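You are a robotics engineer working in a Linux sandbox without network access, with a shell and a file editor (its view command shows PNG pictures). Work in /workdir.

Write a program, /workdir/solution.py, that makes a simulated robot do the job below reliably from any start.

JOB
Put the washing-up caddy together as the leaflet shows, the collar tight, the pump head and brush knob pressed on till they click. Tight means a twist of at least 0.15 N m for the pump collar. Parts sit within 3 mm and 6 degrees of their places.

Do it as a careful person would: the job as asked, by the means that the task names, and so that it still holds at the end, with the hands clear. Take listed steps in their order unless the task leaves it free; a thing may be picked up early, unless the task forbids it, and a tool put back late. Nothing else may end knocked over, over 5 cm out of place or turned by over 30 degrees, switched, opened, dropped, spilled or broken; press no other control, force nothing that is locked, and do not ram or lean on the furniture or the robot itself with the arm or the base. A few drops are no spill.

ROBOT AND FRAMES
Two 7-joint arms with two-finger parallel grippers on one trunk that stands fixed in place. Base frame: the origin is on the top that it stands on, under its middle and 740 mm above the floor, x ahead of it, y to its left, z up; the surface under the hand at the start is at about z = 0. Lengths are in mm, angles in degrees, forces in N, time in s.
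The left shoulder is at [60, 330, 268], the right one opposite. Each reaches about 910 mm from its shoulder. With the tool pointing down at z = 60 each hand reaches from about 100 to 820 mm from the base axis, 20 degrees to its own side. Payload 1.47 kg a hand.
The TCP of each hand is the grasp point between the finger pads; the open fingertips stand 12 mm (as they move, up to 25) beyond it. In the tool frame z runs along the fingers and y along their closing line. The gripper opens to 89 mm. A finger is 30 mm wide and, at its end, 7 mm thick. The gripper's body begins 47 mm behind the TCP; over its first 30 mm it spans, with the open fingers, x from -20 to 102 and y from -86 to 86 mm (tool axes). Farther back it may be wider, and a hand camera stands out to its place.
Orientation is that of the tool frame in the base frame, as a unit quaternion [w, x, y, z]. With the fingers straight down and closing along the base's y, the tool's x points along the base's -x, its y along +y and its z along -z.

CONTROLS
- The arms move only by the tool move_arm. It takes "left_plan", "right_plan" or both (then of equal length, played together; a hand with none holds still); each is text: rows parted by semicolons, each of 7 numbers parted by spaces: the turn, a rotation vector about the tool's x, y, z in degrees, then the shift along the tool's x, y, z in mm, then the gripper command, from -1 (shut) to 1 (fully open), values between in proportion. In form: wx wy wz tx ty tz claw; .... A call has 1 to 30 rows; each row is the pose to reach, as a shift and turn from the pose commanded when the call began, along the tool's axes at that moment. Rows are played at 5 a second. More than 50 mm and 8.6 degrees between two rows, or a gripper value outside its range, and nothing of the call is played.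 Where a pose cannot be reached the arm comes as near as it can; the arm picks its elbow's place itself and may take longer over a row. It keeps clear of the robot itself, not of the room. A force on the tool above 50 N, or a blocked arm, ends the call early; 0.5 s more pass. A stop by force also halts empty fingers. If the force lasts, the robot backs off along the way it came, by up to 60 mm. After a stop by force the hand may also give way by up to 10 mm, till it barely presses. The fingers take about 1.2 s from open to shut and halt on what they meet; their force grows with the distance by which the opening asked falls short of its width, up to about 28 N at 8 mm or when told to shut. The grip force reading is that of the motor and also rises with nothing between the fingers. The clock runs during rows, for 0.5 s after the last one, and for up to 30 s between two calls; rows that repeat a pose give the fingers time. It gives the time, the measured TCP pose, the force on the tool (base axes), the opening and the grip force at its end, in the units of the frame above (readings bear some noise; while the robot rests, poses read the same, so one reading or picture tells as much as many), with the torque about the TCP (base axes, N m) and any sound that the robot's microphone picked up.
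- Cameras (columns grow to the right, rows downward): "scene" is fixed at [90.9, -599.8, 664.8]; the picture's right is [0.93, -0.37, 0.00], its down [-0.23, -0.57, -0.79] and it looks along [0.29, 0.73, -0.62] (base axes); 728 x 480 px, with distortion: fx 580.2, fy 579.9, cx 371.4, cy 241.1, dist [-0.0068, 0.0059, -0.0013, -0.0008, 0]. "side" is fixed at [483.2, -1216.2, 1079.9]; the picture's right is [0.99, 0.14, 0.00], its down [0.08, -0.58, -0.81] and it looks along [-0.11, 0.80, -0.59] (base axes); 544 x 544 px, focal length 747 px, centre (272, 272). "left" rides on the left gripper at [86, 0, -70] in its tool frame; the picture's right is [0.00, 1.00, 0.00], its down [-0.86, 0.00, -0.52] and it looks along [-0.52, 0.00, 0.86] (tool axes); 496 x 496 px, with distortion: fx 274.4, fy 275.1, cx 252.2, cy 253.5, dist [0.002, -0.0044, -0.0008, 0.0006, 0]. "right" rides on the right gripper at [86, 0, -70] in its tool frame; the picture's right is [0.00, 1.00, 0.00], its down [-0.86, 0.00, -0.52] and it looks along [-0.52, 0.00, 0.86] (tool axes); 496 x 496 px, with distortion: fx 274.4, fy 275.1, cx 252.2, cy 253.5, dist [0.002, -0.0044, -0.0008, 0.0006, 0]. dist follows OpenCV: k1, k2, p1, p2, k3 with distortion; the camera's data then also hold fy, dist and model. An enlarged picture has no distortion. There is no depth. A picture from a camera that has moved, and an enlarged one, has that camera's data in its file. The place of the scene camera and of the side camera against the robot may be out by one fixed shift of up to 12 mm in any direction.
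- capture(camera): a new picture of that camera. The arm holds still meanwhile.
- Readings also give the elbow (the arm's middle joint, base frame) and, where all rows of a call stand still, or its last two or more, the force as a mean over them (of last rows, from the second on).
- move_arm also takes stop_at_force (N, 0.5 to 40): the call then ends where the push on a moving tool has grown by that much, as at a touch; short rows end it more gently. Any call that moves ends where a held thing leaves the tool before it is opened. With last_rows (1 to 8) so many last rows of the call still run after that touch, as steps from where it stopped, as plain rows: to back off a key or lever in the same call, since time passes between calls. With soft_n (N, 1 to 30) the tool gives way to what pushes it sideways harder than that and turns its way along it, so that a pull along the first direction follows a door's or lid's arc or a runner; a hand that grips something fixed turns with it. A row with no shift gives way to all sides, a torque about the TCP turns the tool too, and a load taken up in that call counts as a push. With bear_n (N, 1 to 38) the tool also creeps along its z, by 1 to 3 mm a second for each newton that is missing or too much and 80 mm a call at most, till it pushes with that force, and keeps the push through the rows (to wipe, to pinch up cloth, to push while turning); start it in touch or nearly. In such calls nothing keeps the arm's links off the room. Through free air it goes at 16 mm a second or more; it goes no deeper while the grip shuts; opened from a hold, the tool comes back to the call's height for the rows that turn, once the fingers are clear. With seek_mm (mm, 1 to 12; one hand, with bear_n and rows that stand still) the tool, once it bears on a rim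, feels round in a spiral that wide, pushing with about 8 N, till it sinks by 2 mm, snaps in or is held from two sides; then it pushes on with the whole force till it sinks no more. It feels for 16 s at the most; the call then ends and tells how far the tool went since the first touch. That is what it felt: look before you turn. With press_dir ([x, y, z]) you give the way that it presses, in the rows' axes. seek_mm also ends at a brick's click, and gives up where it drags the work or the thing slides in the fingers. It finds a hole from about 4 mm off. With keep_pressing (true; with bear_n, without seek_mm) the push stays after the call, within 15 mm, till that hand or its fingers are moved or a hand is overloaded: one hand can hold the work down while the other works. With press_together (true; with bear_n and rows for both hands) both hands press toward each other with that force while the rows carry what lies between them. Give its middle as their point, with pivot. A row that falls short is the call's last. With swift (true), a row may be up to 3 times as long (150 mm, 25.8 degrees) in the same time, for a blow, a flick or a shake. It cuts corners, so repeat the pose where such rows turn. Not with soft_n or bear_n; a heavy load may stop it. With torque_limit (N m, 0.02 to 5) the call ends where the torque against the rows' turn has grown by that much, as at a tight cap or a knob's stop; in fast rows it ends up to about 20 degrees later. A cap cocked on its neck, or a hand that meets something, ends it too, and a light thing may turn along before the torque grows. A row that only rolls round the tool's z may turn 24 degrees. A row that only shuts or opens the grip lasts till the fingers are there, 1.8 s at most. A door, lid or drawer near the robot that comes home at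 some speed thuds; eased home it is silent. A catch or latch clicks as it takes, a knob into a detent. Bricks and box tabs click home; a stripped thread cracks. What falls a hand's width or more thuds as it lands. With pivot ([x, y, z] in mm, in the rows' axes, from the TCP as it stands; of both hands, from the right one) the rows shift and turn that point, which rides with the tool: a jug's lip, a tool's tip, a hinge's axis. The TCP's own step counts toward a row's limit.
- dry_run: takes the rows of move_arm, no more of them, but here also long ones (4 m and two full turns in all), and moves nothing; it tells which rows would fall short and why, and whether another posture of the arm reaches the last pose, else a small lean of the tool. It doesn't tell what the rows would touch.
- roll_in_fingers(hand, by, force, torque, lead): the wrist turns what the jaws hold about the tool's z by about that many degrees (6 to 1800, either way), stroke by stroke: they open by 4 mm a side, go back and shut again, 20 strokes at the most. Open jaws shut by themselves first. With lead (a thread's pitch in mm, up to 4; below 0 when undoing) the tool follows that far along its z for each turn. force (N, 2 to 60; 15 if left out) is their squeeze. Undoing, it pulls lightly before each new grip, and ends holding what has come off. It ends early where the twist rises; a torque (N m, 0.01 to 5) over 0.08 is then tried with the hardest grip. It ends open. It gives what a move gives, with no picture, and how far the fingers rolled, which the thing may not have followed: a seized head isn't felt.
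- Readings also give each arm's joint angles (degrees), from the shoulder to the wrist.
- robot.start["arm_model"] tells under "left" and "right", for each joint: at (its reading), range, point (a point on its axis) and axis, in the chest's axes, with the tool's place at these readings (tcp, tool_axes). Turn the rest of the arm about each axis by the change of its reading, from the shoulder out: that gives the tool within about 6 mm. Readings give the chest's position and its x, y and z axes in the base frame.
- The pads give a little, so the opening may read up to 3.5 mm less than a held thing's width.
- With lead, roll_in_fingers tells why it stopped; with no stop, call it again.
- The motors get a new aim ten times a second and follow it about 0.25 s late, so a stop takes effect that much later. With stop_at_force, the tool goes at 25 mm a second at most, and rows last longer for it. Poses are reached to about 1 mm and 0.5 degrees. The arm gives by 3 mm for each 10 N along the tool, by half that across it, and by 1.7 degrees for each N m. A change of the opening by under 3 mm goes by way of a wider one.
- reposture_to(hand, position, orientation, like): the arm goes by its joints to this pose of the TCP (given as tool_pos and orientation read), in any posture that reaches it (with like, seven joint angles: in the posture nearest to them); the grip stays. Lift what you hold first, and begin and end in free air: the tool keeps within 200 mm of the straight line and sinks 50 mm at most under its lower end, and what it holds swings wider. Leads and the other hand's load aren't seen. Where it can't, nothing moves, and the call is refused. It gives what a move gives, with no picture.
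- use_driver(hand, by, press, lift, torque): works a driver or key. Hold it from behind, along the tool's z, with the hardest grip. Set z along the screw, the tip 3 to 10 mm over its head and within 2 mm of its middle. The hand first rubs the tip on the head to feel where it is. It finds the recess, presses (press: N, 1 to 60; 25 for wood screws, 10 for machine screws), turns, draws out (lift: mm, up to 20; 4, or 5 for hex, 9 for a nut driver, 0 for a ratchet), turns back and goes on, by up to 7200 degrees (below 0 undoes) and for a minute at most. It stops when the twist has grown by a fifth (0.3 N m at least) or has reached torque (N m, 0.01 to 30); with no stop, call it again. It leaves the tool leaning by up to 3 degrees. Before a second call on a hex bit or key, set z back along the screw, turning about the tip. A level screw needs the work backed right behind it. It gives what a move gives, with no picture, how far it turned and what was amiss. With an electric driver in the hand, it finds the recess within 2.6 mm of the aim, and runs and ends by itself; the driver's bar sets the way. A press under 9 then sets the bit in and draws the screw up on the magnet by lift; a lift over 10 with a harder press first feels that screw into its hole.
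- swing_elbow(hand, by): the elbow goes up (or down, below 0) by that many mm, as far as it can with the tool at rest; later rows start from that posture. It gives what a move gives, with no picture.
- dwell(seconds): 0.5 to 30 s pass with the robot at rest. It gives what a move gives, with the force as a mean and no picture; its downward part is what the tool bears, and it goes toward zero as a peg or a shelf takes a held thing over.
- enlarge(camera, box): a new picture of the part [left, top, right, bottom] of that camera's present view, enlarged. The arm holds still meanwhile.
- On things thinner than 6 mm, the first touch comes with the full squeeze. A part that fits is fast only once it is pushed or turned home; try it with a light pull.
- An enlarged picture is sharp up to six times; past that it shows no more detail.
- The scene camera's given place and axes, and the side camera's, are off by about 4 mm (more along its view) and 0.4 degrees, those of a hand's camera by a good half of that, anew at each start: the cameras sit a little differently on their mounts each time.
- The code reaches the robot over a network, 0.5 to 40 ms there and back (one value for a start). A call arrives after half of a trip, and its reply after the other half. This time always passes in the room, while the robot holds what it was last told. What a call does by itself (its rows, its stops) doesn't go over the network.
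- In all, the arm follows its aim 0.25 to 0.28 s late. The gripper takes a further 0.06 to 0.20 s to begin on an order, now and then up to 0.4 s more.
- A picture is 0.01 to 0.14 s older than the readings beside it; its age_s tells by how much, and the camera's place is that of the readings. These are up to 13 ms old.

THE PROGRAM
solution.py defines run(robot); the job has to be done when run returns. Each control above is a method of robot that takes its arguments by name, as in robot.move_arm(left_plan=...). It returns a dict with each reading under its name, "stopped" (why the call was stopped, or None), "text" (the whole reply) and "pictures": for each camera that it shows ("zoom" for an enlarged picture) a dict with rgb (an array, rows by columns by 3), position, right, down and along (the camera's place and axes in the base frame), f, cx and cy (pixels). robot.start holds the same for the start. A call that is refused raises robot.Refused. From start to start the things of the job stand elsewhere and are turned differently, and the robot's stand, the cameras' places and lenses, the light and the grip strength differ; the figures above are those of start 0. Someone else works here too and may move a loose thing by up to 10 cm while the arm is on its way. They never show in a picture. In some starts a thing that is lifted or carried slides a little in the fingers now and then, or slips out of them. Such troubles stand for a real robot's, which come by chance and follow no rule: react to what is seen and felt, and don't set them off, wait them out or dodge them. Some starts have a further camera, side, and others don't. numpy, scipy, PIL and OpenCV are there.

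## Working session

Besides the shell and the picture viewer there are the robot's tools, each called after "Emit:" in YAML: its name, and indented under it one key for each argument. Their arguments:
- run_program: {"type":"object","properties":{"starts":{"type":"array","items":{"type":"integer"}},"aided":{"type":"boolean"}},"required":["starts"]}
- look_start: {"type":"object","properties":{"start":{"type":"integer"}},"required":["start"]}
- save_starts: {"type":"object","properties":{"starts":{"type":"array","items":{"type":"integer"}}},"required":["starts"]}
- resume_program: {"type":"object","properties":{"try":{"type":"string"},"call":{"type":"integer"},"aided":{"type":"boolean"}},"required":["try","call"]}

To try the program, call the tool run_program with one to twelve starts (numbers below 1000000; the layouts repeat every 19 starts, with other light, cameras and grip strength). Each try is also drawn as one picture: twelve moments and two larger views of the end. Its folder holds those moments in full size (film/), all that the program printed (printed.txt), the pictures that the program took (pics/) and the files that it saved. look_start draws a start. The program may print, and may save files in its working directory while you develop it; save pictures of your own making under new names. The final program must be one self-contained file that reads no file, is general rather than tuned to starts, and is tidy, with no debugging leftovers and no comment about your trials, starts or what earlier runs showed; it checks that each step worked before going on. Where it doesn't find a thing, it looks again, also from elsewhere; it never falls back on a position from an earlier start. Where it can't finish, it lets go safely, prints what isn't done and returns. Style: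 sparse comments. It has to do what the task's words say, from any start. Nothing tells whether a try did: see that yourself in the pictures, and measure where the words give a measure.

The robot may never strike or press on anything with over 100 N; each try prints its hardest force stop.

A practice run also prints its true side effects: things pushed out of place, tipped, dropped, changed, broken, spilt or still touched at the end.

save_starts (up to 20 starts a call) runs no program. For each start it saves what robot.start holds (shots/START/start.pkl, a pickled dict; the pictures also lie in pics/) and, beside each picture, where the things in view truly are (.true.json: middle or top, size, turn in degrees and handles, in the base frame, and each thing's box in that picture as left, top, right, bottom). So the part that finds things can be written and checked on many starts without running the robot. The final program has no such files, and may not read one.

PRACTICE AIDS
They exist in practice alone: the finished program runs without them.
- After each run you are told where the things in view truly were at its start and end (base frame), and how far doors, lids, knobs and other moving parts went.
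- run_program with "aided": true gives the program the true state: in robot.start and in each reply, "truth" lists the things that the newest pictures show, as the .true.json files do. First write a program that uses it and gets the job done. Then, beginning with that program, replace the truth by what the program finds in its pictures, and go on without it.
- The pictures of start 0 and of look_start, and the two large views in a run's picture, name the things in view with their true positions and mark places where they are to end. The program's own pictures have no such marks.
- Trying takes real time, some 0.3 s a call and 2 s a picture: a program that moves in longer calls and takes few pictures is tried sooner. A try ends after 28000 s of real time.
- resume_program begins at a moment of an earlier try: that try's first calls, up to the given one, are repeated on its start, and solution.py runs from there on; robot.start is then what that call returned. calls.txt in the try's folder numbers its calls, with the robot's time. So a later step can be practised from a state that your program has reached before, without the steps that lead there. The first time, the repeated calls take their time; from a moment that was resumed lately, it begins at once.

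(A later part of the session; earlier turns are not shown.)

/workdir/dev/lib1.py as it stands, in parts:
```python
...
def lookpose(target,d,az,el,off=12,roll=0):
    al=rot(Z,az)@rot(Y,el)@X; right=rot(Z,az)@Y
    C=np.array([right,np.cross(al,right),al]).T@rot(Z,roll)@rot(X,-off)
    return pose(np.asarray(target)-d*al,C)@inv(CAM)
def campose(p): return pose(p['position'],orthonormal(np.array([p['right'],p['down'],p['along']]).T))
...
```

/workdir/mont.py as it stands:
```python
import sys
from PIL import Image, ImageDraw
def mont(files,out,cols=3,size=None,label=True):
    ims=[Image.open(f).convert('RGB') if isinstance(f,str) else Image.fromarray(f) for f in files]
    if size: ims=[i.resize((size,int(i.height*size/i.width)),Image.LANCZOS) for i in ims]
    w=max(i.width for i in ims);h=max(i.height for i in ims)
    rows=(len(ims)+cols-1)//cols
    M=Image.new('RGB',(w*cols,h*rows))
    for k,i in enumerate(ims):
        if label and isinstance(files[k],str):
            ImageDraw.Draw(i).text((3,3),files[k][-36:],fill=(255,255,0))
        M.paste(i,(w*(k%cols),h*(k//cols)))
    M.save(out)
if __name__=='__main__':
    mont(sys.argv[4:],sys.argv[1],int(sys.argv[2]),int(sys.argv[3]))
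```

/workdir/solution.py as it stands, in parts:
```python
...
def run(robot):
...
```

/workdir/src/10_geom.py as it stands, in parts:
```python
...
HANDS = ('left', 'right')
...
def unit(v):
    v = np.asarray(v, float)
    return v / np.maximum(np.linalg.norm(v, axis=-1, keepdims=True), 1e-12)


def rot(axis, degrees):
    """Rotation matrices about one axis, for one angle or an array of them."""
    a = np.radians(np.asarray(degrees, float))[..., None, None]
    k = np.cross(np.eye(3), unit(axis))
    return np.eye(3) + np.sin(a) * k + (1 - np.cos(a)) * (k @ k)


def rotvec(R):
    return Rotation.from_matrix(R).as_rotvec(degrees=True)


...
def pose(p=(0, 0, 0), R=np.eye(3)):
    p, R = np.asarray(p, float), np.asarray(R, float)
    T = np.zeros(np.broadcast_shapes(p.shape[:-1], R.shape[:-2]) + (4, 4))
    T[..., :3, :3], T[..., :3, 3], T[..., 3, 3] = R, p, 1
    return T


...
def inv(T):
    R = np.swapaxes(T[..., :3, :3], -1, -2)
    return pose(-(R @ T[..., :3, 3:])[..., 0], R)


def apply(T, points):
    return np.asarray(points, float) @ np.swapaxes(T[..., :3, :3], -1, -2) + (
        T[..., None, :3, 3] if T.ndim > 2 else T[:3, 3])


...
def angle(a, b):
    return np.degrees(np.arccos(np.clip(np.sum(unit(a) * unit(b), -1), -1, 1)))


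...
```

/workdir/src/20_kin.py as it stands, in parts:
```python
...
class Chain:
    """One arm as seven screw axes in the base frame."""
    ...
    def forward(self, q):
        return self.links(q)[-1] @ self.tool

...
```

```bash
cd /workdir; R=$(ls -d runs/* | tail -1); ls $R; cut -c1-200 $R/printed.txt
```

```text
calls.txt
film
film.png
log.pkl
pics
printed.txt
solution.py
r go t 1.9 err [-0.3 -0.2  0.4] [ 0.23  0.   -0.11] None [-0.6, 0.1, -0.3] 88.8 0.1 ['head pan, tilt: [-3.6, 63.1]']
    q [  66.  -71.  -41.  128.  -42.  111. -148.] [-1.79  1.26 -0.05  0.15  0.9  -1.32 -1.3 ] fk [ 0.17 -0.27 -0.07]
l grip t 2.6 err [0. 0. 0.] [0. 0. 0.] None [-0.1, -0.3, 0.0] 89.1 0.1 ['head pan, tilt: [-3.6, 63.1]']
l go t 4.7 err [-0.13  0.78  0.64] [-0.23  0.05  0.01] None [-0.4, -0.4, 0.2] 89.1 0.0 ['head pan, tilt: [-3.6, 63.1]']
    q [  47.   11.   -6.  100.   13.   83. -143.] [ 1.99 -0.12 -2.25  0.22  0.53 -0.02 -0.5 ] fk [-0.39 -0.46 -0.53]
    cam [ 85.81  -0.53 -70.54] [-24.53 -24.39  87.66] 540.0 248.5 364.5
l go t 11.7 err [ 0.18 -0.27  0.64] [ 0.02  0.08 -0.01] None [0.3, -0.4, -0.3] 89.1 0.0 ['head pan, tilt: [-3.6, 63.1]']
    q [-79. -20. 132.  95.   4.  86. 142.] [ 5.42 -2.85 -7.5  -0.44  3.39  0.57 -2.7 ] fk [ 0.32 -0.15 -0.02]
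    cam [ 85.35  -0.22 -70.63] [-24.33 -24.25  87.65] 540.0 248.5 364.5
l go t 13.4 err [-0.67  0.42  0.54] [-0.04 -0.05 -0.49] None [-0.5, -0.1, -0.8] 89.1 0.0 ['head pan, tilt: [-3.6, 63.1]']
    q [-77.  22. 146. 135. -34.  62.  87.] [ 4.65  1.52 -3.74 -0.02 -2.21  1.12  1.4 ] fk [-0.42 -0.43 -0.19]
    cam [ 85.56   0.58 -70.41] [-24.33 -24.41  87.69] 540.0 250.5 364.5
l go t 15.3 err [ 0.08 -0.03  0.15] [ 0.23  0.07 -0.03] None [-0.1, 0.7, 0.5] 89.1 0.1 ['head pan, tilt: [-3.6, 63.1]']
    q [-100.   25.  147.  137.   -7.   56.  142.] [ 3.71  0.83 -3.18 -0.39 -2.09  0.53  1.8 ] fk [ 0.36 -0.27  0.43]
    cam [ 85.62  -0.19 -70.71] [-24.36 -24.32  87.59] 540.0 248.5 362.5
l go t 21.5 err [-0.02 -0.51  0.22] [0.07 0.25 0.14] None [-1.1, -0.4, 0.5] 89.1 0.1 ['head pan, tilt: [-3.6, 63.1]']
    q [  85.  -38.  -27.  155.  -35.   44. -138.] [-1.29  0.64  1.32 -0.14  1.5  -0.24 -0.9 ] fk [-0.25  0.15 -0.17]
    cam [ 85.42  -0.41 -70.63] [-24.45 -24.33  87.74] 503.4 248.5 355.7
l go t 26.8 err [-0.35  0.15 -0.13] [ 0.31 -0.09 -0.12] None [0.2, -0.2, -0.7] 89.1 0.1 ['head pan, tilt: [-3.6, 63.1]']
    q [  7.  -6.  43. 127.   6.  58.  97.] [ 6.51  0.64 -6.13 -0.06 -1.33  0.05  1.  ] fk [-0.09 -0.2   0.03]
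    cam [ 85.29   0.25 -70.45] [-24.35 -24.37  87.73] 448.9 247.7 343.3
l go t 32.2 err [-0.11  0.38  0.13] [-0.12 -0.06  0.01] None [-0.6, -0.6, -0.3] 89.1 0.0 ['head pan, tilt: [-3.6, 63.1]']
    q [  25.   35.   12.   67.   13.  106. -143.] [-1.56  0.06  2.21  0.29 -0.82 -0.34  0.5 ] fk [ 0.36  0.16 -0.31]
    cam [ 85.6   -0.29 -70.67] [-24.42 -24.33  87.68] 593.4 249.6 376.0
l go t 34.0 err [-0.4  0.2 -0.1] [ 0.11 -0.11 -0.11] None [-0.6, 1.1, 1.1] 89.1 0.0 ['head pan, tilt: [-3.6, 63.1]']
    q [  60.   -9.   -9.  123.   -2.   66. -128.] [-2.26  0.01  2.22  0.05  0.26  0.04 -0.3 ] fk [-0.05  0.05 -0.04]
l  t 34.7 err [ 0.  -0.1  0.1] [ 0.11  0.   -0.11] None [0.2, -0.2, 0.1] 89.1 0.1 ['head pan, tilt: [-3.6, 63.1]']
l  t 35.4 err [0.  0.1 0. ] [-0.46  0.    0.34] None [-0.3, 0.6, 0.7] 89.1 0.0 ['head pan, tilt: [-3.6, 63.1]']
l  t 36.1 err [ 0.  -0.1  0. ] [ 0.11  0.   -0.11] None [-0.3, -0.4, 0.3] 89.1 0.2 ['head pan, tilt: [-3.6, 63.1]']
l  t 36.8 err [-0.3  0.   0. ] [ 0.11  0.   -0.11] None [-0.7, 0.2, 1.0] 89.1 0.1 ['head pan, tilt: [-3.6, 63.1]']
l  t 37.5 err [ 0.5 -0.2 -0.2] [ 0.11  0.   -0.11] None [0.1, 0.3, -0.1] 89.1 0.1 ['head pan, tilt: [-3.6, 63.1]']
l  t 38.4 err [ 0.4 -0.2 -0.4] [-0.11  0.11  0.23] None [0.6, -0.4, 0.1] 89.1 0.1 ['head pan, tilt: [-3.6, 63.1]']
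l  t 39.1 err [-0.4 -0.3  0.8] [-0.11  0.11  0.23] None [-0.9, -1.0, 0.9] 89.1 0.0 ['head pan, tilt: [-3.6, 63.1]']
l  t 39.8 err [ 0.7  0.3 -0.3] [ 0.34 -0.11 -0.34] None [0.0, 0.5, -0.6] 89.1 0.1 ['head pan, tilt: [-3.6, 63.1]']
l  t 40.5 err [-0.8  0.9 -0.7] [-0.34 -0.11  0.23] None [-0.8, -0.6, 0.0] 89.1 0.0 ['head pan, tilt: [-3.6, 63.1]']
l go t 46.5 err [-0.1  0.   0.1] [-0.11 -0.23  0.  ] None [-0.3, -0.5, -0.4] 89.1 0.1 ['head pan, tilt: [-3.6, 63.1]']
    q [-55. -42.  23. 132.  15.  87. 142.] [ 0.61  0.05 -0.5   0.12 -0.17 -0.16  0.2 ] fk [-0.14  0.09 -0.06]
r grip t 47.2 err [0. 0. 0.] [0. 0. 0.] None [0.2, -0.6, -0.2] 88.8 0.0 ['head pan, tilt: [-3.6, 63.1]']
r go t 49.4 err [-0.33  0.78 -0.36] [0.04 0.05 0.2 ] None [-0.3, 1.1, 0.2] 88.8 0.1 ['head pan, tilt: [-3.6, 63.1]']
    q [  25.    8.   14.  104.   10.   82. -143.] [-1.74  0.12  1.92  0.11 -0.21 -0.11  0.  ] fk [-0.32 -0.5  -0.66]
    cam [ 85.05   0.19 -70.47] [-24.59 -24.31  87.62] 537.8 251.6 363.0
r go t 55.7 err [-0.08 -0.03  0.04] [ 0.08 -0.12  0.24] None [-0.5, 1.2, 0.1] 88.8 0.0 ['head pan, tilt: [-3.6, 63.1]']
    q [106.  16. -53. 101.   1.  84. 142.] [-3.2  -1.14  3.98  0.12 -1.44 -0.16  1.  ] fk [ 0.22 -0.06 -0.22]
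    cam [ 85.14  -0.83 -70.79] [-24.49 -24.44  87.67] 540.0 248.5 364.5
r go t 57.6 err [-0.57 -0.08 -0.46] [-0.02  0.08  0.09] None [0.8, 0.2, -0.4] 88.8 0.1 ['head pan, tilt: [-3.6, 63.1]']
    q [ 87. -25. -20. 140. -29.  60.  82.] [ 1.77 -0.34 -1.51  0.03 -0.71  0.35  0.5 ] fk [-0.06 -0.15  0.05]
    cam [ 86.44  -0.25 -70.58] [-24.33 -24.42  87.67] 538.0 249.5 365.0
r go t 59.2 err [-0.08 -0.27 -0.25] [0.25 0.25 0.  ] None [-0.2, 0.0, -0.5] 88.8 0.1 ['head pan, tilt: [-3.6, 63.1]']
    q [ 45. -24.  -4. 140.   8.  57. 127.] [-2.27  0.02  1.89  0.01  1.32  0.24 -1.2 ] fk [-0.38 -0.06  0.1 ]
    cam [ 85.02  -0.44 -70.41] [-24.43 -24.45  87.57] 538.0 251.5 365.0
r go t 60.9 err [ 0.41 -0.43 -0.88] [-0.22  0.08 -0.22] None [-0.4, 0.7, -0.3] 88.8 0.1 ['head pan, tilt: [-3.6, 63.1]']
    q [  3. -57.  47. 157.  48.  55. 157.] [-0.15  0.18  0.13 -0.01 -0.11 -0.03  0.3 ] fk [-0.03 -0.14 -0.25]
    cam [ 85.09  -0.15 -70.35] [-24.51 -24.49  87.72] 502.1 247.6 353.6
r go t 62.8 err [0.49 0.38 0.07] [-0.01  0.03  0.28] None [-0.2, -0.6, 0.1] 88.8 0.2 ['head pan, tilt: [-3.6, 63.1]']
    q [ 36.  -9.  13. 131.   3.  57.  97.] [-1.81  0.08  1.81 -0.19  0.26  0.11 -0.5 ] fk [-0.44  0.31  0.06]
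    cam [ 85.95  -0.52 -70.52] [-24.36 -24.52  87.65] 448.9 247.7 344.1
r go t 68.2 err [ 0.49 -0.12 -0.37] [-0.07 -0.17 -0.24] None [0.0, 1.4, 0.0] 88.8 0.1 ['head pan, tilt: [-3.6, 63.1]']
    q [  16.   32.   21.   73.    9.  104. -143.] [-0.44 -0.03  0.54  0.2  -0.27 -0.25  0.3 ] fk [ 0.04 -0.27 -0.01]
    cam [ 85.38   0.26 -70.89] [-24.53 -24.33  87.6 ] 591.7 250.8 377.7
r go t 69.9 err [-0.2 -0.1 -0.5] [-0.11 -0.11 -0.23] None [0.0, -0.6, -0.7] 88.8 0.0 ['head pan, tilt: [-3.6, 63.1]']
    q [  60.   -9.   -9.  123.   -2.   66. -128.] [-1.19  0.12  1.13  0.05  0.06 -0.07  0.1 ] fk [ 0.43 -0.14 -0.49]
r  t 70.6 err [-0.1  0.1  1. ] [-0.11 -0.11  0.34] None [-0.4, 0.9, 0.4] 88.8 0.0 ['head pan, tilt: [-3.6, 63.1]']
r  t 71.3 err [ 1.2 -0.1 -0.3] [ 0.46  0.34 -0.23] None [-0.9, -1.6, 0.9] 88.8 0.1 ['head pan, tilt: [-3.6, 63.1]']
r  t 72.0 err [-0.4  0.3 -0.3] [-0.11 -0.11 -0.11] None [-0.1, 0.1, -0.8] 88.8 0.0 ['head pan, tilt: [-3.6, 63.1]']
r  t 72.7 err [ 0.2 -0.8 -0.3] [-0.11 -0.11  0.34] None [-0.5, -0.7, 1.2] 88.8 0.1 ['head pan, tilt: [-3.6, 63.1]']
r  t 73.5 err [-1.1  0.8  0.1] [-0.11  0.   -0.23] None [-0.3, 0.4, -0.2] 88.8 0.1 ['head pan, tilt: [-3.6, 63.1]']
r  t 74.2 err [0.  0.3 0.1] [-0.11  0.   -0.23] None [0.8, -0.3, -0.2] 88.8 0.0 ['head pan, tilt: [-3.6, 63.1]']
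r  t 74.9 err [ 0.4 -0.6 -0.1] [ 0.34 -0.11  0.34] None [0.4, 0.1, -0.1] 88.8 0.0 ['head pan, tilt: [-3.6, 63.1]']
r  t 75.6 err [ 0.4 -0.1  0.3] [-0.11  0.46 -0.23] None [0.4, 0.4, 0.2] 88.8 0.0 ['head pan, tilt: [-3.6, 63.1]']
r  t 76.3 err [-0.8  0.5 -0.1] [ 0.   -0.23  0.34] None [-0.4, 0.1, -0.3] 88.8 0.0 ['head pan, tilt: [-3.6, 63.1]']
r go t 82.3 err [-0.3 -0.3 -0.1] [-0.11 -0.23 -0.23] None [-0.6, -0.9, 0.3] 88.8 0.0 ['head pan, tilt: [-3.6, 63.1]']
    q [-55. -42.  23. 132.  15.  87. 142.] [ 0.82  0.04 -0.61  0.25 -0.28 -0.26  0.6 ] fk [-0.13  0.19 -0.29]
l go t 88.4 err [-0.1 -0.6  0.5] [ 0.23 -0.11 -0.11] None [0.5, 0.9, -0.7] 89.1 0.2 ['head pan, tilt: [-3.6, 63.1]']
    q [  60.  -23.  -17.  139.   -7.   64. -133.] [-2.75  0.43  2.68 -0.11  1.    0.03 -0.9 ] fk [-0.27  0.05 -0.3 ]
r go t 90.5 err [0.12 0.14 0.45] [ 0.19 -0.05 -0.05] None [-0.2, -0.7, 0.6] 88.8 0.0 ['head pan, tilt: [-3.6, 63.1]']
    q [-22. -39.   3. 144.  63. 101.  67.] [ 0.47 -0.05 -0.26  0.08 -0.04 -0.31  0.  ] fk [-0.06  0.26 -0.49]
l grip t 91.4 err [0. 0. 0.] [0. 0. 0.] None [0.3, -0.4, 0.7] 89.1 0.0 ['head pan, tilt: [-3.6, 63.1]']
l grip t 93.4 err [0. 0. 0.] [0. 0. 0.] None [-0.1, 0.3, 0.2] 50.0 0.1 ['head pan, tilt: [-3.6, 63.1]']
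l grip t 94.8 err [0. 0. 0.] [0. 0. 0.] None [0.2, 0.7, -0.1] 24.9 0.1 ['head pan, tilt: [-3.6, 63.1]']
l grip t 96.3 err [0. 0. 0.] [0. 0. 0.] None [-0.6, 0.3, 0.0] 0.3 23.0 ['head pan, tilt: [-3.6, 63.1]']
l go t 102.1 err [-0.1  0.6  0.2] [ 0.24 -0.08 -0.16] None [-0.1, 0.5, -0.4] 0.3 22.6 ['head pan, tilt: [-3.6, 63.1]']
    q [ 30. -23.   9. 139.   4.  64. 127.] [-2.4  -0.15  2.2  -0.01  0.81  0.17 -0.9 ] fk [-0.18 -0.11 -0.48]
r go t 102.8 err [0.12 0.04 0.25] [ 0.19 -0.05 -0.05] None [-0.2, 0.4, -0.2] 88.8 0.0 ['head pan, tilt: [-3.6, 63.1]']
    q [-22. -39.   3. 144.  63. 101.  67.] [ 0.37 -0.05 -0.26  0.08  0.06 -0.21  0.1 ] fk [-0.02  0.25  0.19]
l grip t 104.9 err [0. 0. 0.] [0. 0. 0.] None [0.2, 0.0, 0.5] 88.7 0.1 ['head pan, tilt: [-3.6, 63.1]']
l grip t 106.5 err [0. 0. 0.] [0. 0. 0.] None [-0.5, 0.0, 0.3] 49.8 0.0 ['head pan, tilt: [-3.6, 63.1]']
l grip t 108.0 err [0. 0. 0.] [0. 0. 0.] None [0.7, -1.1, -0.3] 24.7 0.2 ['head pan, tilt: [-3.6, 63.1]']
l grip t 109.5 err [0. 0. 0.] [0. 0. 0.] None [0.7, -0.3, 0.2] 0.0 22.2 ['head pan, tilt: [-3.6, 63.1]']
```

```bash
cd /workdir; cat > dev/t2.py <<'E'
for f in ('src/10_geom.py','src/20_kin.py','dev/lib1.py'): exec(open('/workdir/'+f).read())
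log,truth=pickle.load(open('/workdir/runs/006_start2/log.pkl','rb'))
d=pickle.load(open(f'/workdir/shots/2/start.pkl','rb'))
ch={h:Chain(d['arm_model'][h],pose(d['chest position'],np.array(d['chest axes']).T)) for h in HANDS}
c=np.array(truth['caddy base']['centre'])+[0,0,17]
L=[l for l in log if l['tag']=='base'];k=0
for h,s in(('left',-1),('right',1)):
  for az,el,dd in ((0,89,300),(-s*90,89,300),(-s*180,89,300),(-s*90,60,300),(-s*40,50,280),(-s*130,70,250),(0,105,330)):
    l=L[k];k+=1
    C=inv(lookpose(c,dd,-az,el))@campose(l['pic']);F=inv(ch[h].forward(l['q'][h]))@campose(l['pic'])
    print(h,C[:3,3],rotvec(C[:3,:3]),'|',F[:3,3],rotvec(F[:3,:3]))
print(l['pic']['position'],l['pic']['right'],l['pic'].keys(), l['q'])
for l in log:
    if l['tag']=='grip': print(list(l['pic']['position']),list(l['pic']['along']))
from mont import mont
G=[l['pic']['rgb'] for l in log if l['tag']=='grip']
mont([G[i] for i in (0,2,6,8,1,3,7,9)]+[l['pic']['rgb'] for l in log if l['tag']=='own'],'/workdir/v/a.png',4)
E
PYTHONPATH=. python3 dev/t2.py
```

```text
Traceback (most recent call last):
  File "/workdir/dev/t2.py", line 1, in <module>
    for f in ('src/10_geom.py','src/20_kin.py','dev/lib1.py'): exec(open('/workdir/'+f).read())
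                                                               ~~~~^^^^^^^^^^^^^^^^^^^^^^^^^^^^
  File "<string>", line 3, in <module>
ModuleNotFoundError: No module named 'cv2'
```

View /workdir/v/a.png

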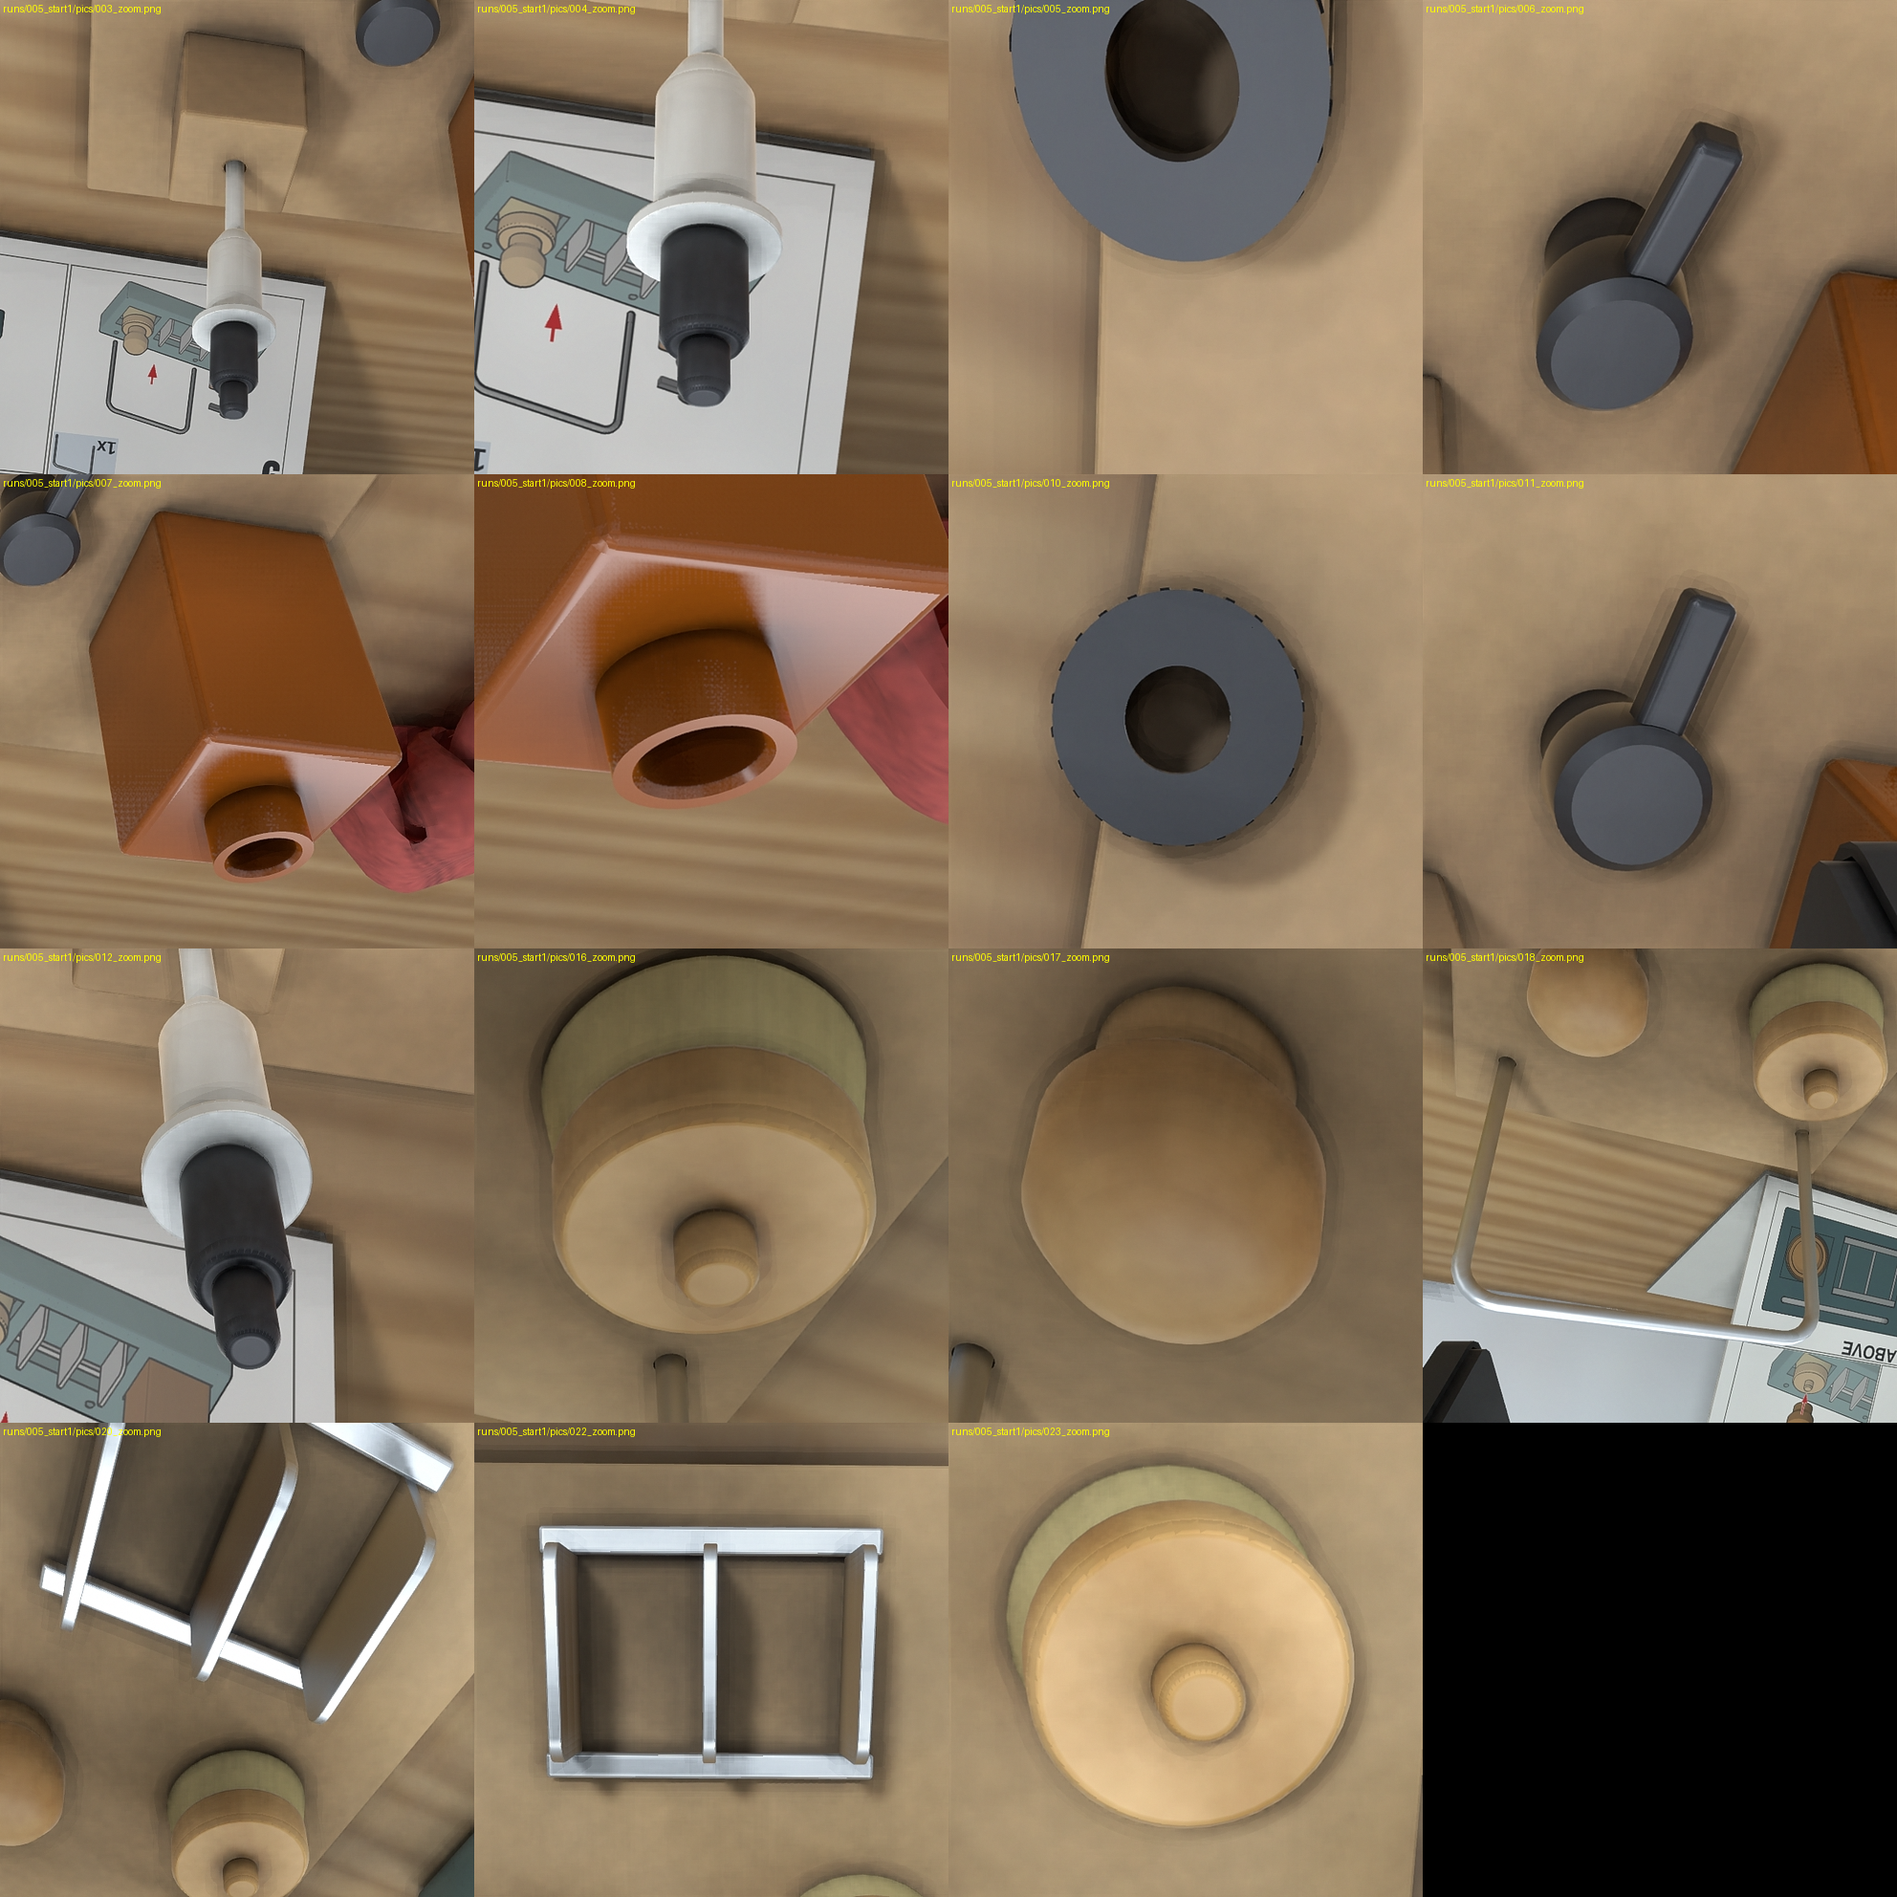

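```bash
cd /workdir; echo $PYTHONPATH; cp mont.py dev/; python3 dev/t2.py
```

```text
left [ 86.06   0.6  -71.19] [-24.31 -24.53  87.66] | [ 85.62  -0.13 -71.14] [-24.53 -24.41  87.58]
left [ 85.27   0.1  -71.35] [-24.25 -24.3   87.67] | [ 85.58  -0.41 -70.5 ] [-24.34 -24.35  87.68]
left [ 85.02   0.6  -71.22] [-24.36 -24.35  88.19] | [ 86.06   0.2  -70.4 ] [-24.34 -24.46  87.69]
left [ 85.28  -0.   -71.2 ] [-24.12 -24.2   87.62] | [ 85.91  -0.34 -70.42] [-24.27 -24.33  87.69]
left [ 84.76  -1.01 -71.07] [-24.25 -24.14  87.59] | [ 85.14  -0.31 -70.61] [-24.4  -24.45  87.63]
left [ 84.81   0.22 -70.76] [-24.   -24.27  87.86] | [ 85.43   0.23 -70.5 ] [-24.28 -24.36  87.71]
left [ 85.83   0.3  -70.63] [-24.37 -24.47  87.69] | [ 86.22  -0.58 -70.55] [-24.59 -24.34  87.69]
right [ 85.18   0.7  -70.11] [-24.55 -24.23  87.42] | [ 85.     0.71 -71.14] [-24.62 -24.34  87.64]
right [ 85.27  -0.8  -70.72] [-24.43 -24.59  87.42] | [ 85.25  -0.59 -70.9 ] [-24.52 -24.53  87.61]
right [ 85.85  -0.3  -70.21] [-24.39 -24.46  87.57] | [ 86.48  -0.35 -70.52] [-24.33 -24.42  87.71]
right [ 85.64  -0.6  -69.85] [-24.81 -24.47  87.64] | [ 85.07  -0.67 -70.19] [-24.47 -24.54  87.65]
right [ 85.12  -0.26 -69.81] [-24.18 -24.52  87.87] | [ 84.91  -0.17 -70.52] [-24.47 -24.52  87.56]
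right [ 85.97  -1.6  -70.58] [-24.43 -24.42  87.38] | [ 86.52  -0.53 -70.4 ] [-24.36 -24.58  87.7 ]
right [ 84.97   0.4  -70.61] [-24.68 -24.47  87.83] | [ 85.44   0.54 -70.85] [-24.55 -24.34  87.62]
[416.1 -12.6 353.3] [0.01 1.   0.  ] dict_keys(['position', 'right', 'down', 'along', 'f', 'cx', 'cy', 'age_s', 'rgb']) {'left': array([-54.4, -42. ,  22.8, 132.5,  15.2,  87.2, 142.2]), 'right': array([  15.8,   32.3,   21.5,   73. ,    8.7,  104.2, -142.7])}
[np.float64(330.5), np.float64(-277.7), np.float64(333.1)] [np.float64(0.0031), np.float64(0.992), np.float64(0.1263)]
[np.float64(330.5), np.float64(-277.7), np.float64(333.1)] [np.float64(0.0031), np.float64(0.992), np.float64(0.1263)]
[np.float64(330.5), np.float64(-277.7), np.float64(333.2)] [np.float64(0.003), np.float64(0.992), np.float64(0.1262)]
[np.float64(330.5), np.float64(-277.7), np.float64(333.2)] [np.float64(0.003), np.float64(0.992), np.float64(0.1262)]
[np.float64(330.5), np.float64(-277.7), np.float64(333.1)] [np.float64(0.003), np.float64(0.992), np.float64(0.1262)]
[np.float64(330.5), np.float64(-277.7), np.float64(333.1)] [np.float64(0.003), np.float64(0.992), np.float64(0.1262)]
[np.float64(330.5), np.float64(-277.7), np.float64(333.2)] [np.float64(0.003), np.float64(0.992), np.float64(0.1261)]
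[np.float64(330.5), np.float64(-277.7), np.float64(333.2)] [np.float64(0.003), np.float64(0.992), np.float64(0.1262)]
[np.float64(330.5), np.float64(-277.7), np.float64(333.2)] [np.float64(0.003), np.float64(0.992), np.float64(0.1261)]
[np.float64(330.5), np.float64(-277.7), np.float64(333.2)] [np.float64(0.003), np.float64(0.992), np.float64(0.1261)]
[np.float64(330.5), np.float64(-277.7), np.float64(333.1)] [np.float64(0.003), np.float64(0.992), np.float64(0.1262)]
[np.float64(330.5), np.float64(-277.7), np.float64(333.1)] [np.float64(0.003), np.float64(0.992), np.float64(0.1262)]
[np.float64(330.5), np.float64(-277.7), np.float64(333.2)] [np.float64(0.003), np.float64(0.992), np.float64(0.1261)]
[np.float64(330.5), np.float64(-277.7), np.float64(333.2)] [np.float64(0.003), np.float64(0.992), np.float64(0.1261)]
[np.float64(330.5), np.float64(-277.7), np.float64(333.1)] [np.float64(0.003), np.float64(0.992), np.float64(0.1261)]
[np.float64(330.5), np.float64(-277.7), np.float64(333.1)] [np.float64(0.003), np.float64(0.992), np.float64(0.1261)]
```

View /workdir/v/a.png

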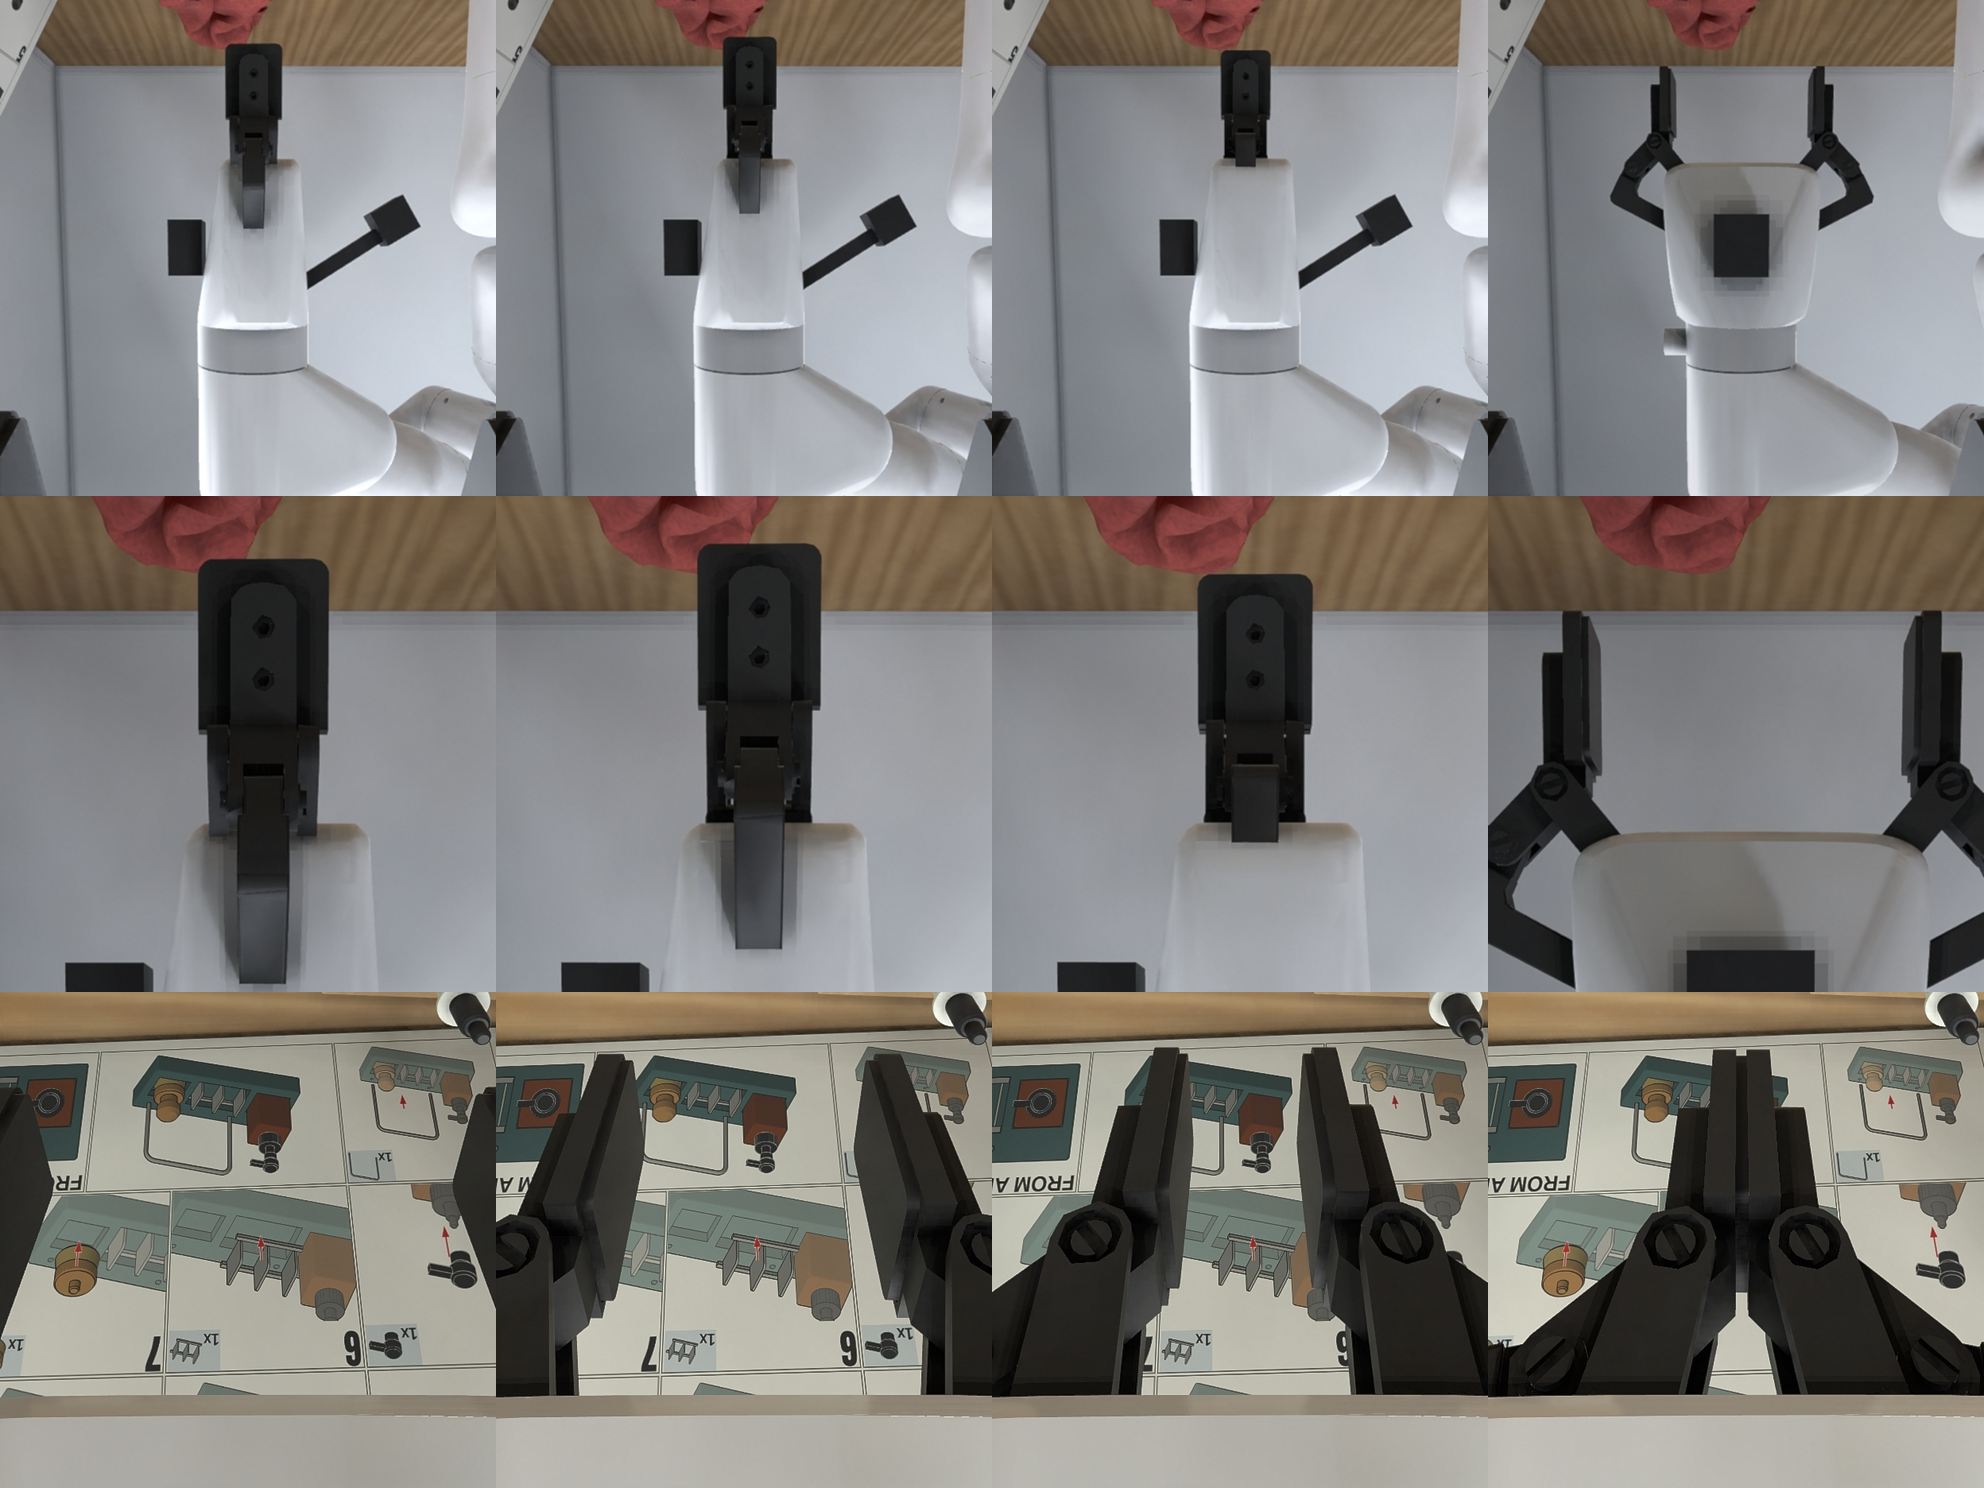

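```bash
cd /workdir
cat > src/30_mesh.py <<'E'


# ---------------------------------------------------------------- shapes

def loft(rings, closed=True):
    """Triangles through rings of equally many points, listed from bottom to top, anticlockwise."""
    rings = np.asarray(rings, float)
    n, m = rings.shape[:2]
    i, j = np.meshgrid(np.arange(n - 1), np.arange(m), indexing='ij')
    a, b = (i * m + j).ravel(), (i * m + (j + 1) % m).ravel()
    faces = [np.stack([a, b, b + m], 1), np.stack([a, b + m, a + m], 1)]
    if closed:
        k = np.arange(1, m - 1)
        faces += [np.stack([0 * k, k + 1, k], 1), np.stack([0 * k, k, k + 1], 1) + (n - 1) * m]
    return rings.reshape(-1, 3)[np.concatenate(faces)]


def lathe(profile, sides=24):
    a = np.arange(sides) * 2 * np.pi / sides
    k = 2 / (1 + np.cos(np.pi / sides))
    return loft([np.stack([k * r * np.cos(a), k * r * np.sin(a), z + 0 * a], 1) for r, z in profile])


def outline(half_x, half_y, corner, z):
    a = np.radians([0, 30, 60, 90]) if corner else np.zeros(1)
    return np.concatenate([np.stack([sx * (half_x - corner) + corner * np.cos(a + k * np.pi / 2),
                                     sy * (half_y - corner) + corner * np.sin(a + k * np.pi / 2), z + 0 * a], 1)
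                           for k, (sx, sy) in enumerate([(1, 1), (-1, 1), (-1, -1), (1, -1)])])


def block(low, high, corner=0.0, edge=0.0):
    """A box with rounded upright edges (corner) and rounded top and bottom edges (edge)."""
    middle, half = np.add(low, high) / 2, np.subtract(high, low) / 2
    a = np.radians([0, 30, 60, 90]) if edge else np.zeros(1)
    steps = list(zip(edge * (1 - np.sin(a)), half[2] - edge * (1 - np.cos(a))))
    steps = [(inset, -z) for inset, z in steps] + steps[::-1]
    return middle + loft([outline(half[0] - inset, half[1] - inset, corner and max(corner - inset, 0.05), z)
                          for inset, z in steps])


def tube(path, radius, sides=12):
    """A round bar along a path in the yz plane."""
    path = np.asarray(path, float)
    legs = unit(np.diff(path, axis=0))
    across = np.cross(unit(np.vstack([legs[:1], legs]) + np.vstack([legs, legs[-1:]])), X)
    a = np.arange(sides)[:, None] * 2 * np.pi / sides
    return loft([p + radius * (np.cos(a) * X + np.sin(a) * n) for p, n in zip(path, across)])


class Mesh:
    """Triangles, and the edges among them that show in a picture: creases and outlines."""

    def __init__(self, *pieces, marks=(), crease=40):
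        triangles = np.concatenate(pieces)
        self.vertices, faces = np.unique(np.round(triangles.reshape(-1, 3), 4), axis=0, return_inverse=True)
        self.faces = faces.reshape(-1, 3)
        self.normals = unit(np.cross(triangles[:, 1] - triangles[:, 0], triangles[:, 2] - triangles[:, 0]))
        pairs = np.sort(self.faces[:, [[0, 1], [1, 2], [2, 0]]].reshape(-1, 2), 1)
        order = np.lexsort(pairs.T)
        same = np.flatnonzero((pairs[order[1:]] == pairs[order[:-1]]).all(1))
        sides = np.stack([order[same], order[same + 1]], 1) // 3
        bend = angle(self.normals[sides[:, 0]], self.normals[sides[:, 1]])
        self.edges = self.vertices[pairs[order[same]][bend > 1]]
        self.sides, self.sharp = sides[bend > 1], bend[bend > 1] > crease
        self.marks = np.concatenate([np.stack([m, np.roll(m, -1, 0)], 1) for m in marks] or [np.zeros((0, 2, 3))])
        self.middle = (self.vertices.min(0) + self.vertices.max(0)) / 2
        self.radius = np.linalg.norm(self.vertices - self.middle, axis=1).max()

    def facing(self, eye):
        return np.sum(self.normals * (eye - self.vertices[self.faces[:, 0]]), 1) > 0

    def hides(self, eye, points, slack=0.4):
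        """Which of the points lie behind this shape, seen from eye."""
        front = self.facing(eye)
        a, b, c = np.moveaxis((self.vertices - eye)[self.faces[front]], 1, 0)
        rays = points - eye
        hidden = np.zeros(len(points), bool)
        if not len(a) or not len(rays):
            return hidden
        ways = unit(rays).astype(np.float32)
        inside = np.ones((len(rays), len(a)), bool)
        for u, v in ((a, b), (b, c), (c, a)):
            inside &= ways @ unit(np.cross(v, u)).astype(np.float32).T > -1e-6
        i, j = np.nonzero(inside)
        n = self.normals[front][j]
        depth = np.sum(a[j] * n, 1) / np.minimum(np.sum(ways[i] * n, 1), -1e-9)
        length = np.linalg.norm(rays[i], axis=1)
        hidden[i[(depth < length - slack) & (np.sum((a[j] - rays[i]) * n, 1) > slack / 4)]] = True
        return hidden

    def contour(self, eye, count):
        """About count visible edge points, their directions, and which of them are on an outline."""
        front = self.facing(eye)[self.sides]
        rim = front[:, 0] != front[:, 1]
        shown = rim | self.sharp & front[:, 0]
        edges = np.concatenate([self.edges[shown], self.marks])
        rim = np.concatenate([rim[shown], np.zeros(len(self.marks), bool)])
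        runs = edges[:, 1] - edges[:, 0]
        lengths = np.linalg.norm(np.cross(runs, unit(edges[:, 0] - eye)), axis=1) + 1e-9
        ends = np.cumsum(lengths)
        at = (np.arange(count) + 0.5) * ends[-1] / count
        k = np.searchsorted(ends, at)
        points = edges[k, 1] - runs[k] * ((ends[k] - at) / lengths[k])[:, None]
        seen = ~self.hides(eye, points)
        return points[seen], unit(runs[k][seen]), rim[k][seen]
E
cat > dev/meas.py <<'E'
import sys,json,glob
for f in ('src/10_geom.py','src/20_kin.py','src/30_mesh.py','dev/lib1.py'): exec(open('/workdir/'+f).read())
def load(f):
    d=json.load(open(f[:-4]+'.json'));d['rgb']=cv2.imread(f)[...,::-1].copy();return d
def ortho(p,O,u,v,ext,res=0.25,grid=10):
    a=np.arange(ext[0],ext[1],res);b=np.arange(ext[3],ext[2],-res)
    P=np.asarray(O)+a[None,:,None]*np.asarray(u)+b[:,None,None]*np.asarray(v)
    c=apply(inv(campose(p)),P.reshape(-1,3)).reshape(P.shape)
    im=cv2.remap(p['rgb'],(c[...,0]/c[...,2]*p['f']+p['cx']).astype('f4'),(c[...,1]/c[...,2]*p['f']+p['cy']).astype('f4'),cv2.INTER_CUBIC)
    o=im.copy()
    for x in range(int(np.ceil(ext[0]/grid))*grid,int(ext[1]),grid):
        k=int(round((x-ext[0])/res));cv2.line(o,(k,0),(k,9999),(255,0,255),1);cv2.putText(im,str(x),(k+1,10),0,0.35,(255,255,0));cv2.putText(o,str(x),(k+1,10),0,0.35,(255,255,0))
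    for y in range(int(np.ceil(ext[2]/grid))*grid,int(ext[3]),grid):
        k=int(round((ext[3]-y)/res));cv2.line(o,(0,k),(9999,k),(255,0,255),1);cv2.putText(im,str(y),(1,k-1),0,0.35,(255,255,0));cv2.putText(o,str(y),(1,k-1),0,0.35,(255,255,0))
    return cv2.addWeighted(im,0.7,o,0.3,0)
from mont import mont
E
cat > dev/t3.py <<'E'
exec(open('/workdir/dev/meas.py').read())
log,truth=pickle.load(open('/workdir/runs/006_start2/log.pkl','rb'))
L=[l for l in log if l['tag']=='base']
R=rot(Z,-87)
a=ortho(L[1]['pic'],[330,-13,35],R[:,0],R[:,1],(-125,125,-60,60),0.2)
G=[l for l in log if l['tag']=='grip']
g=[ortho(G[i]['pic'],[330,100,230],-X,Z,(-70,130,-40,260),0.45,20) for i in (0,6,8,14)]
im=np.zeros((600+667,1780,3),'u1');im[:600,:1250]=a
for k,x in enumerate(g): im[600:600+x.shape[0],k*445:k*445+x.shape[1]]=x
cv2.imwrite('/workdir/v/a.png',im[...,::-1])
E
python3 dev/t3.py
```

```text
(no output)
```

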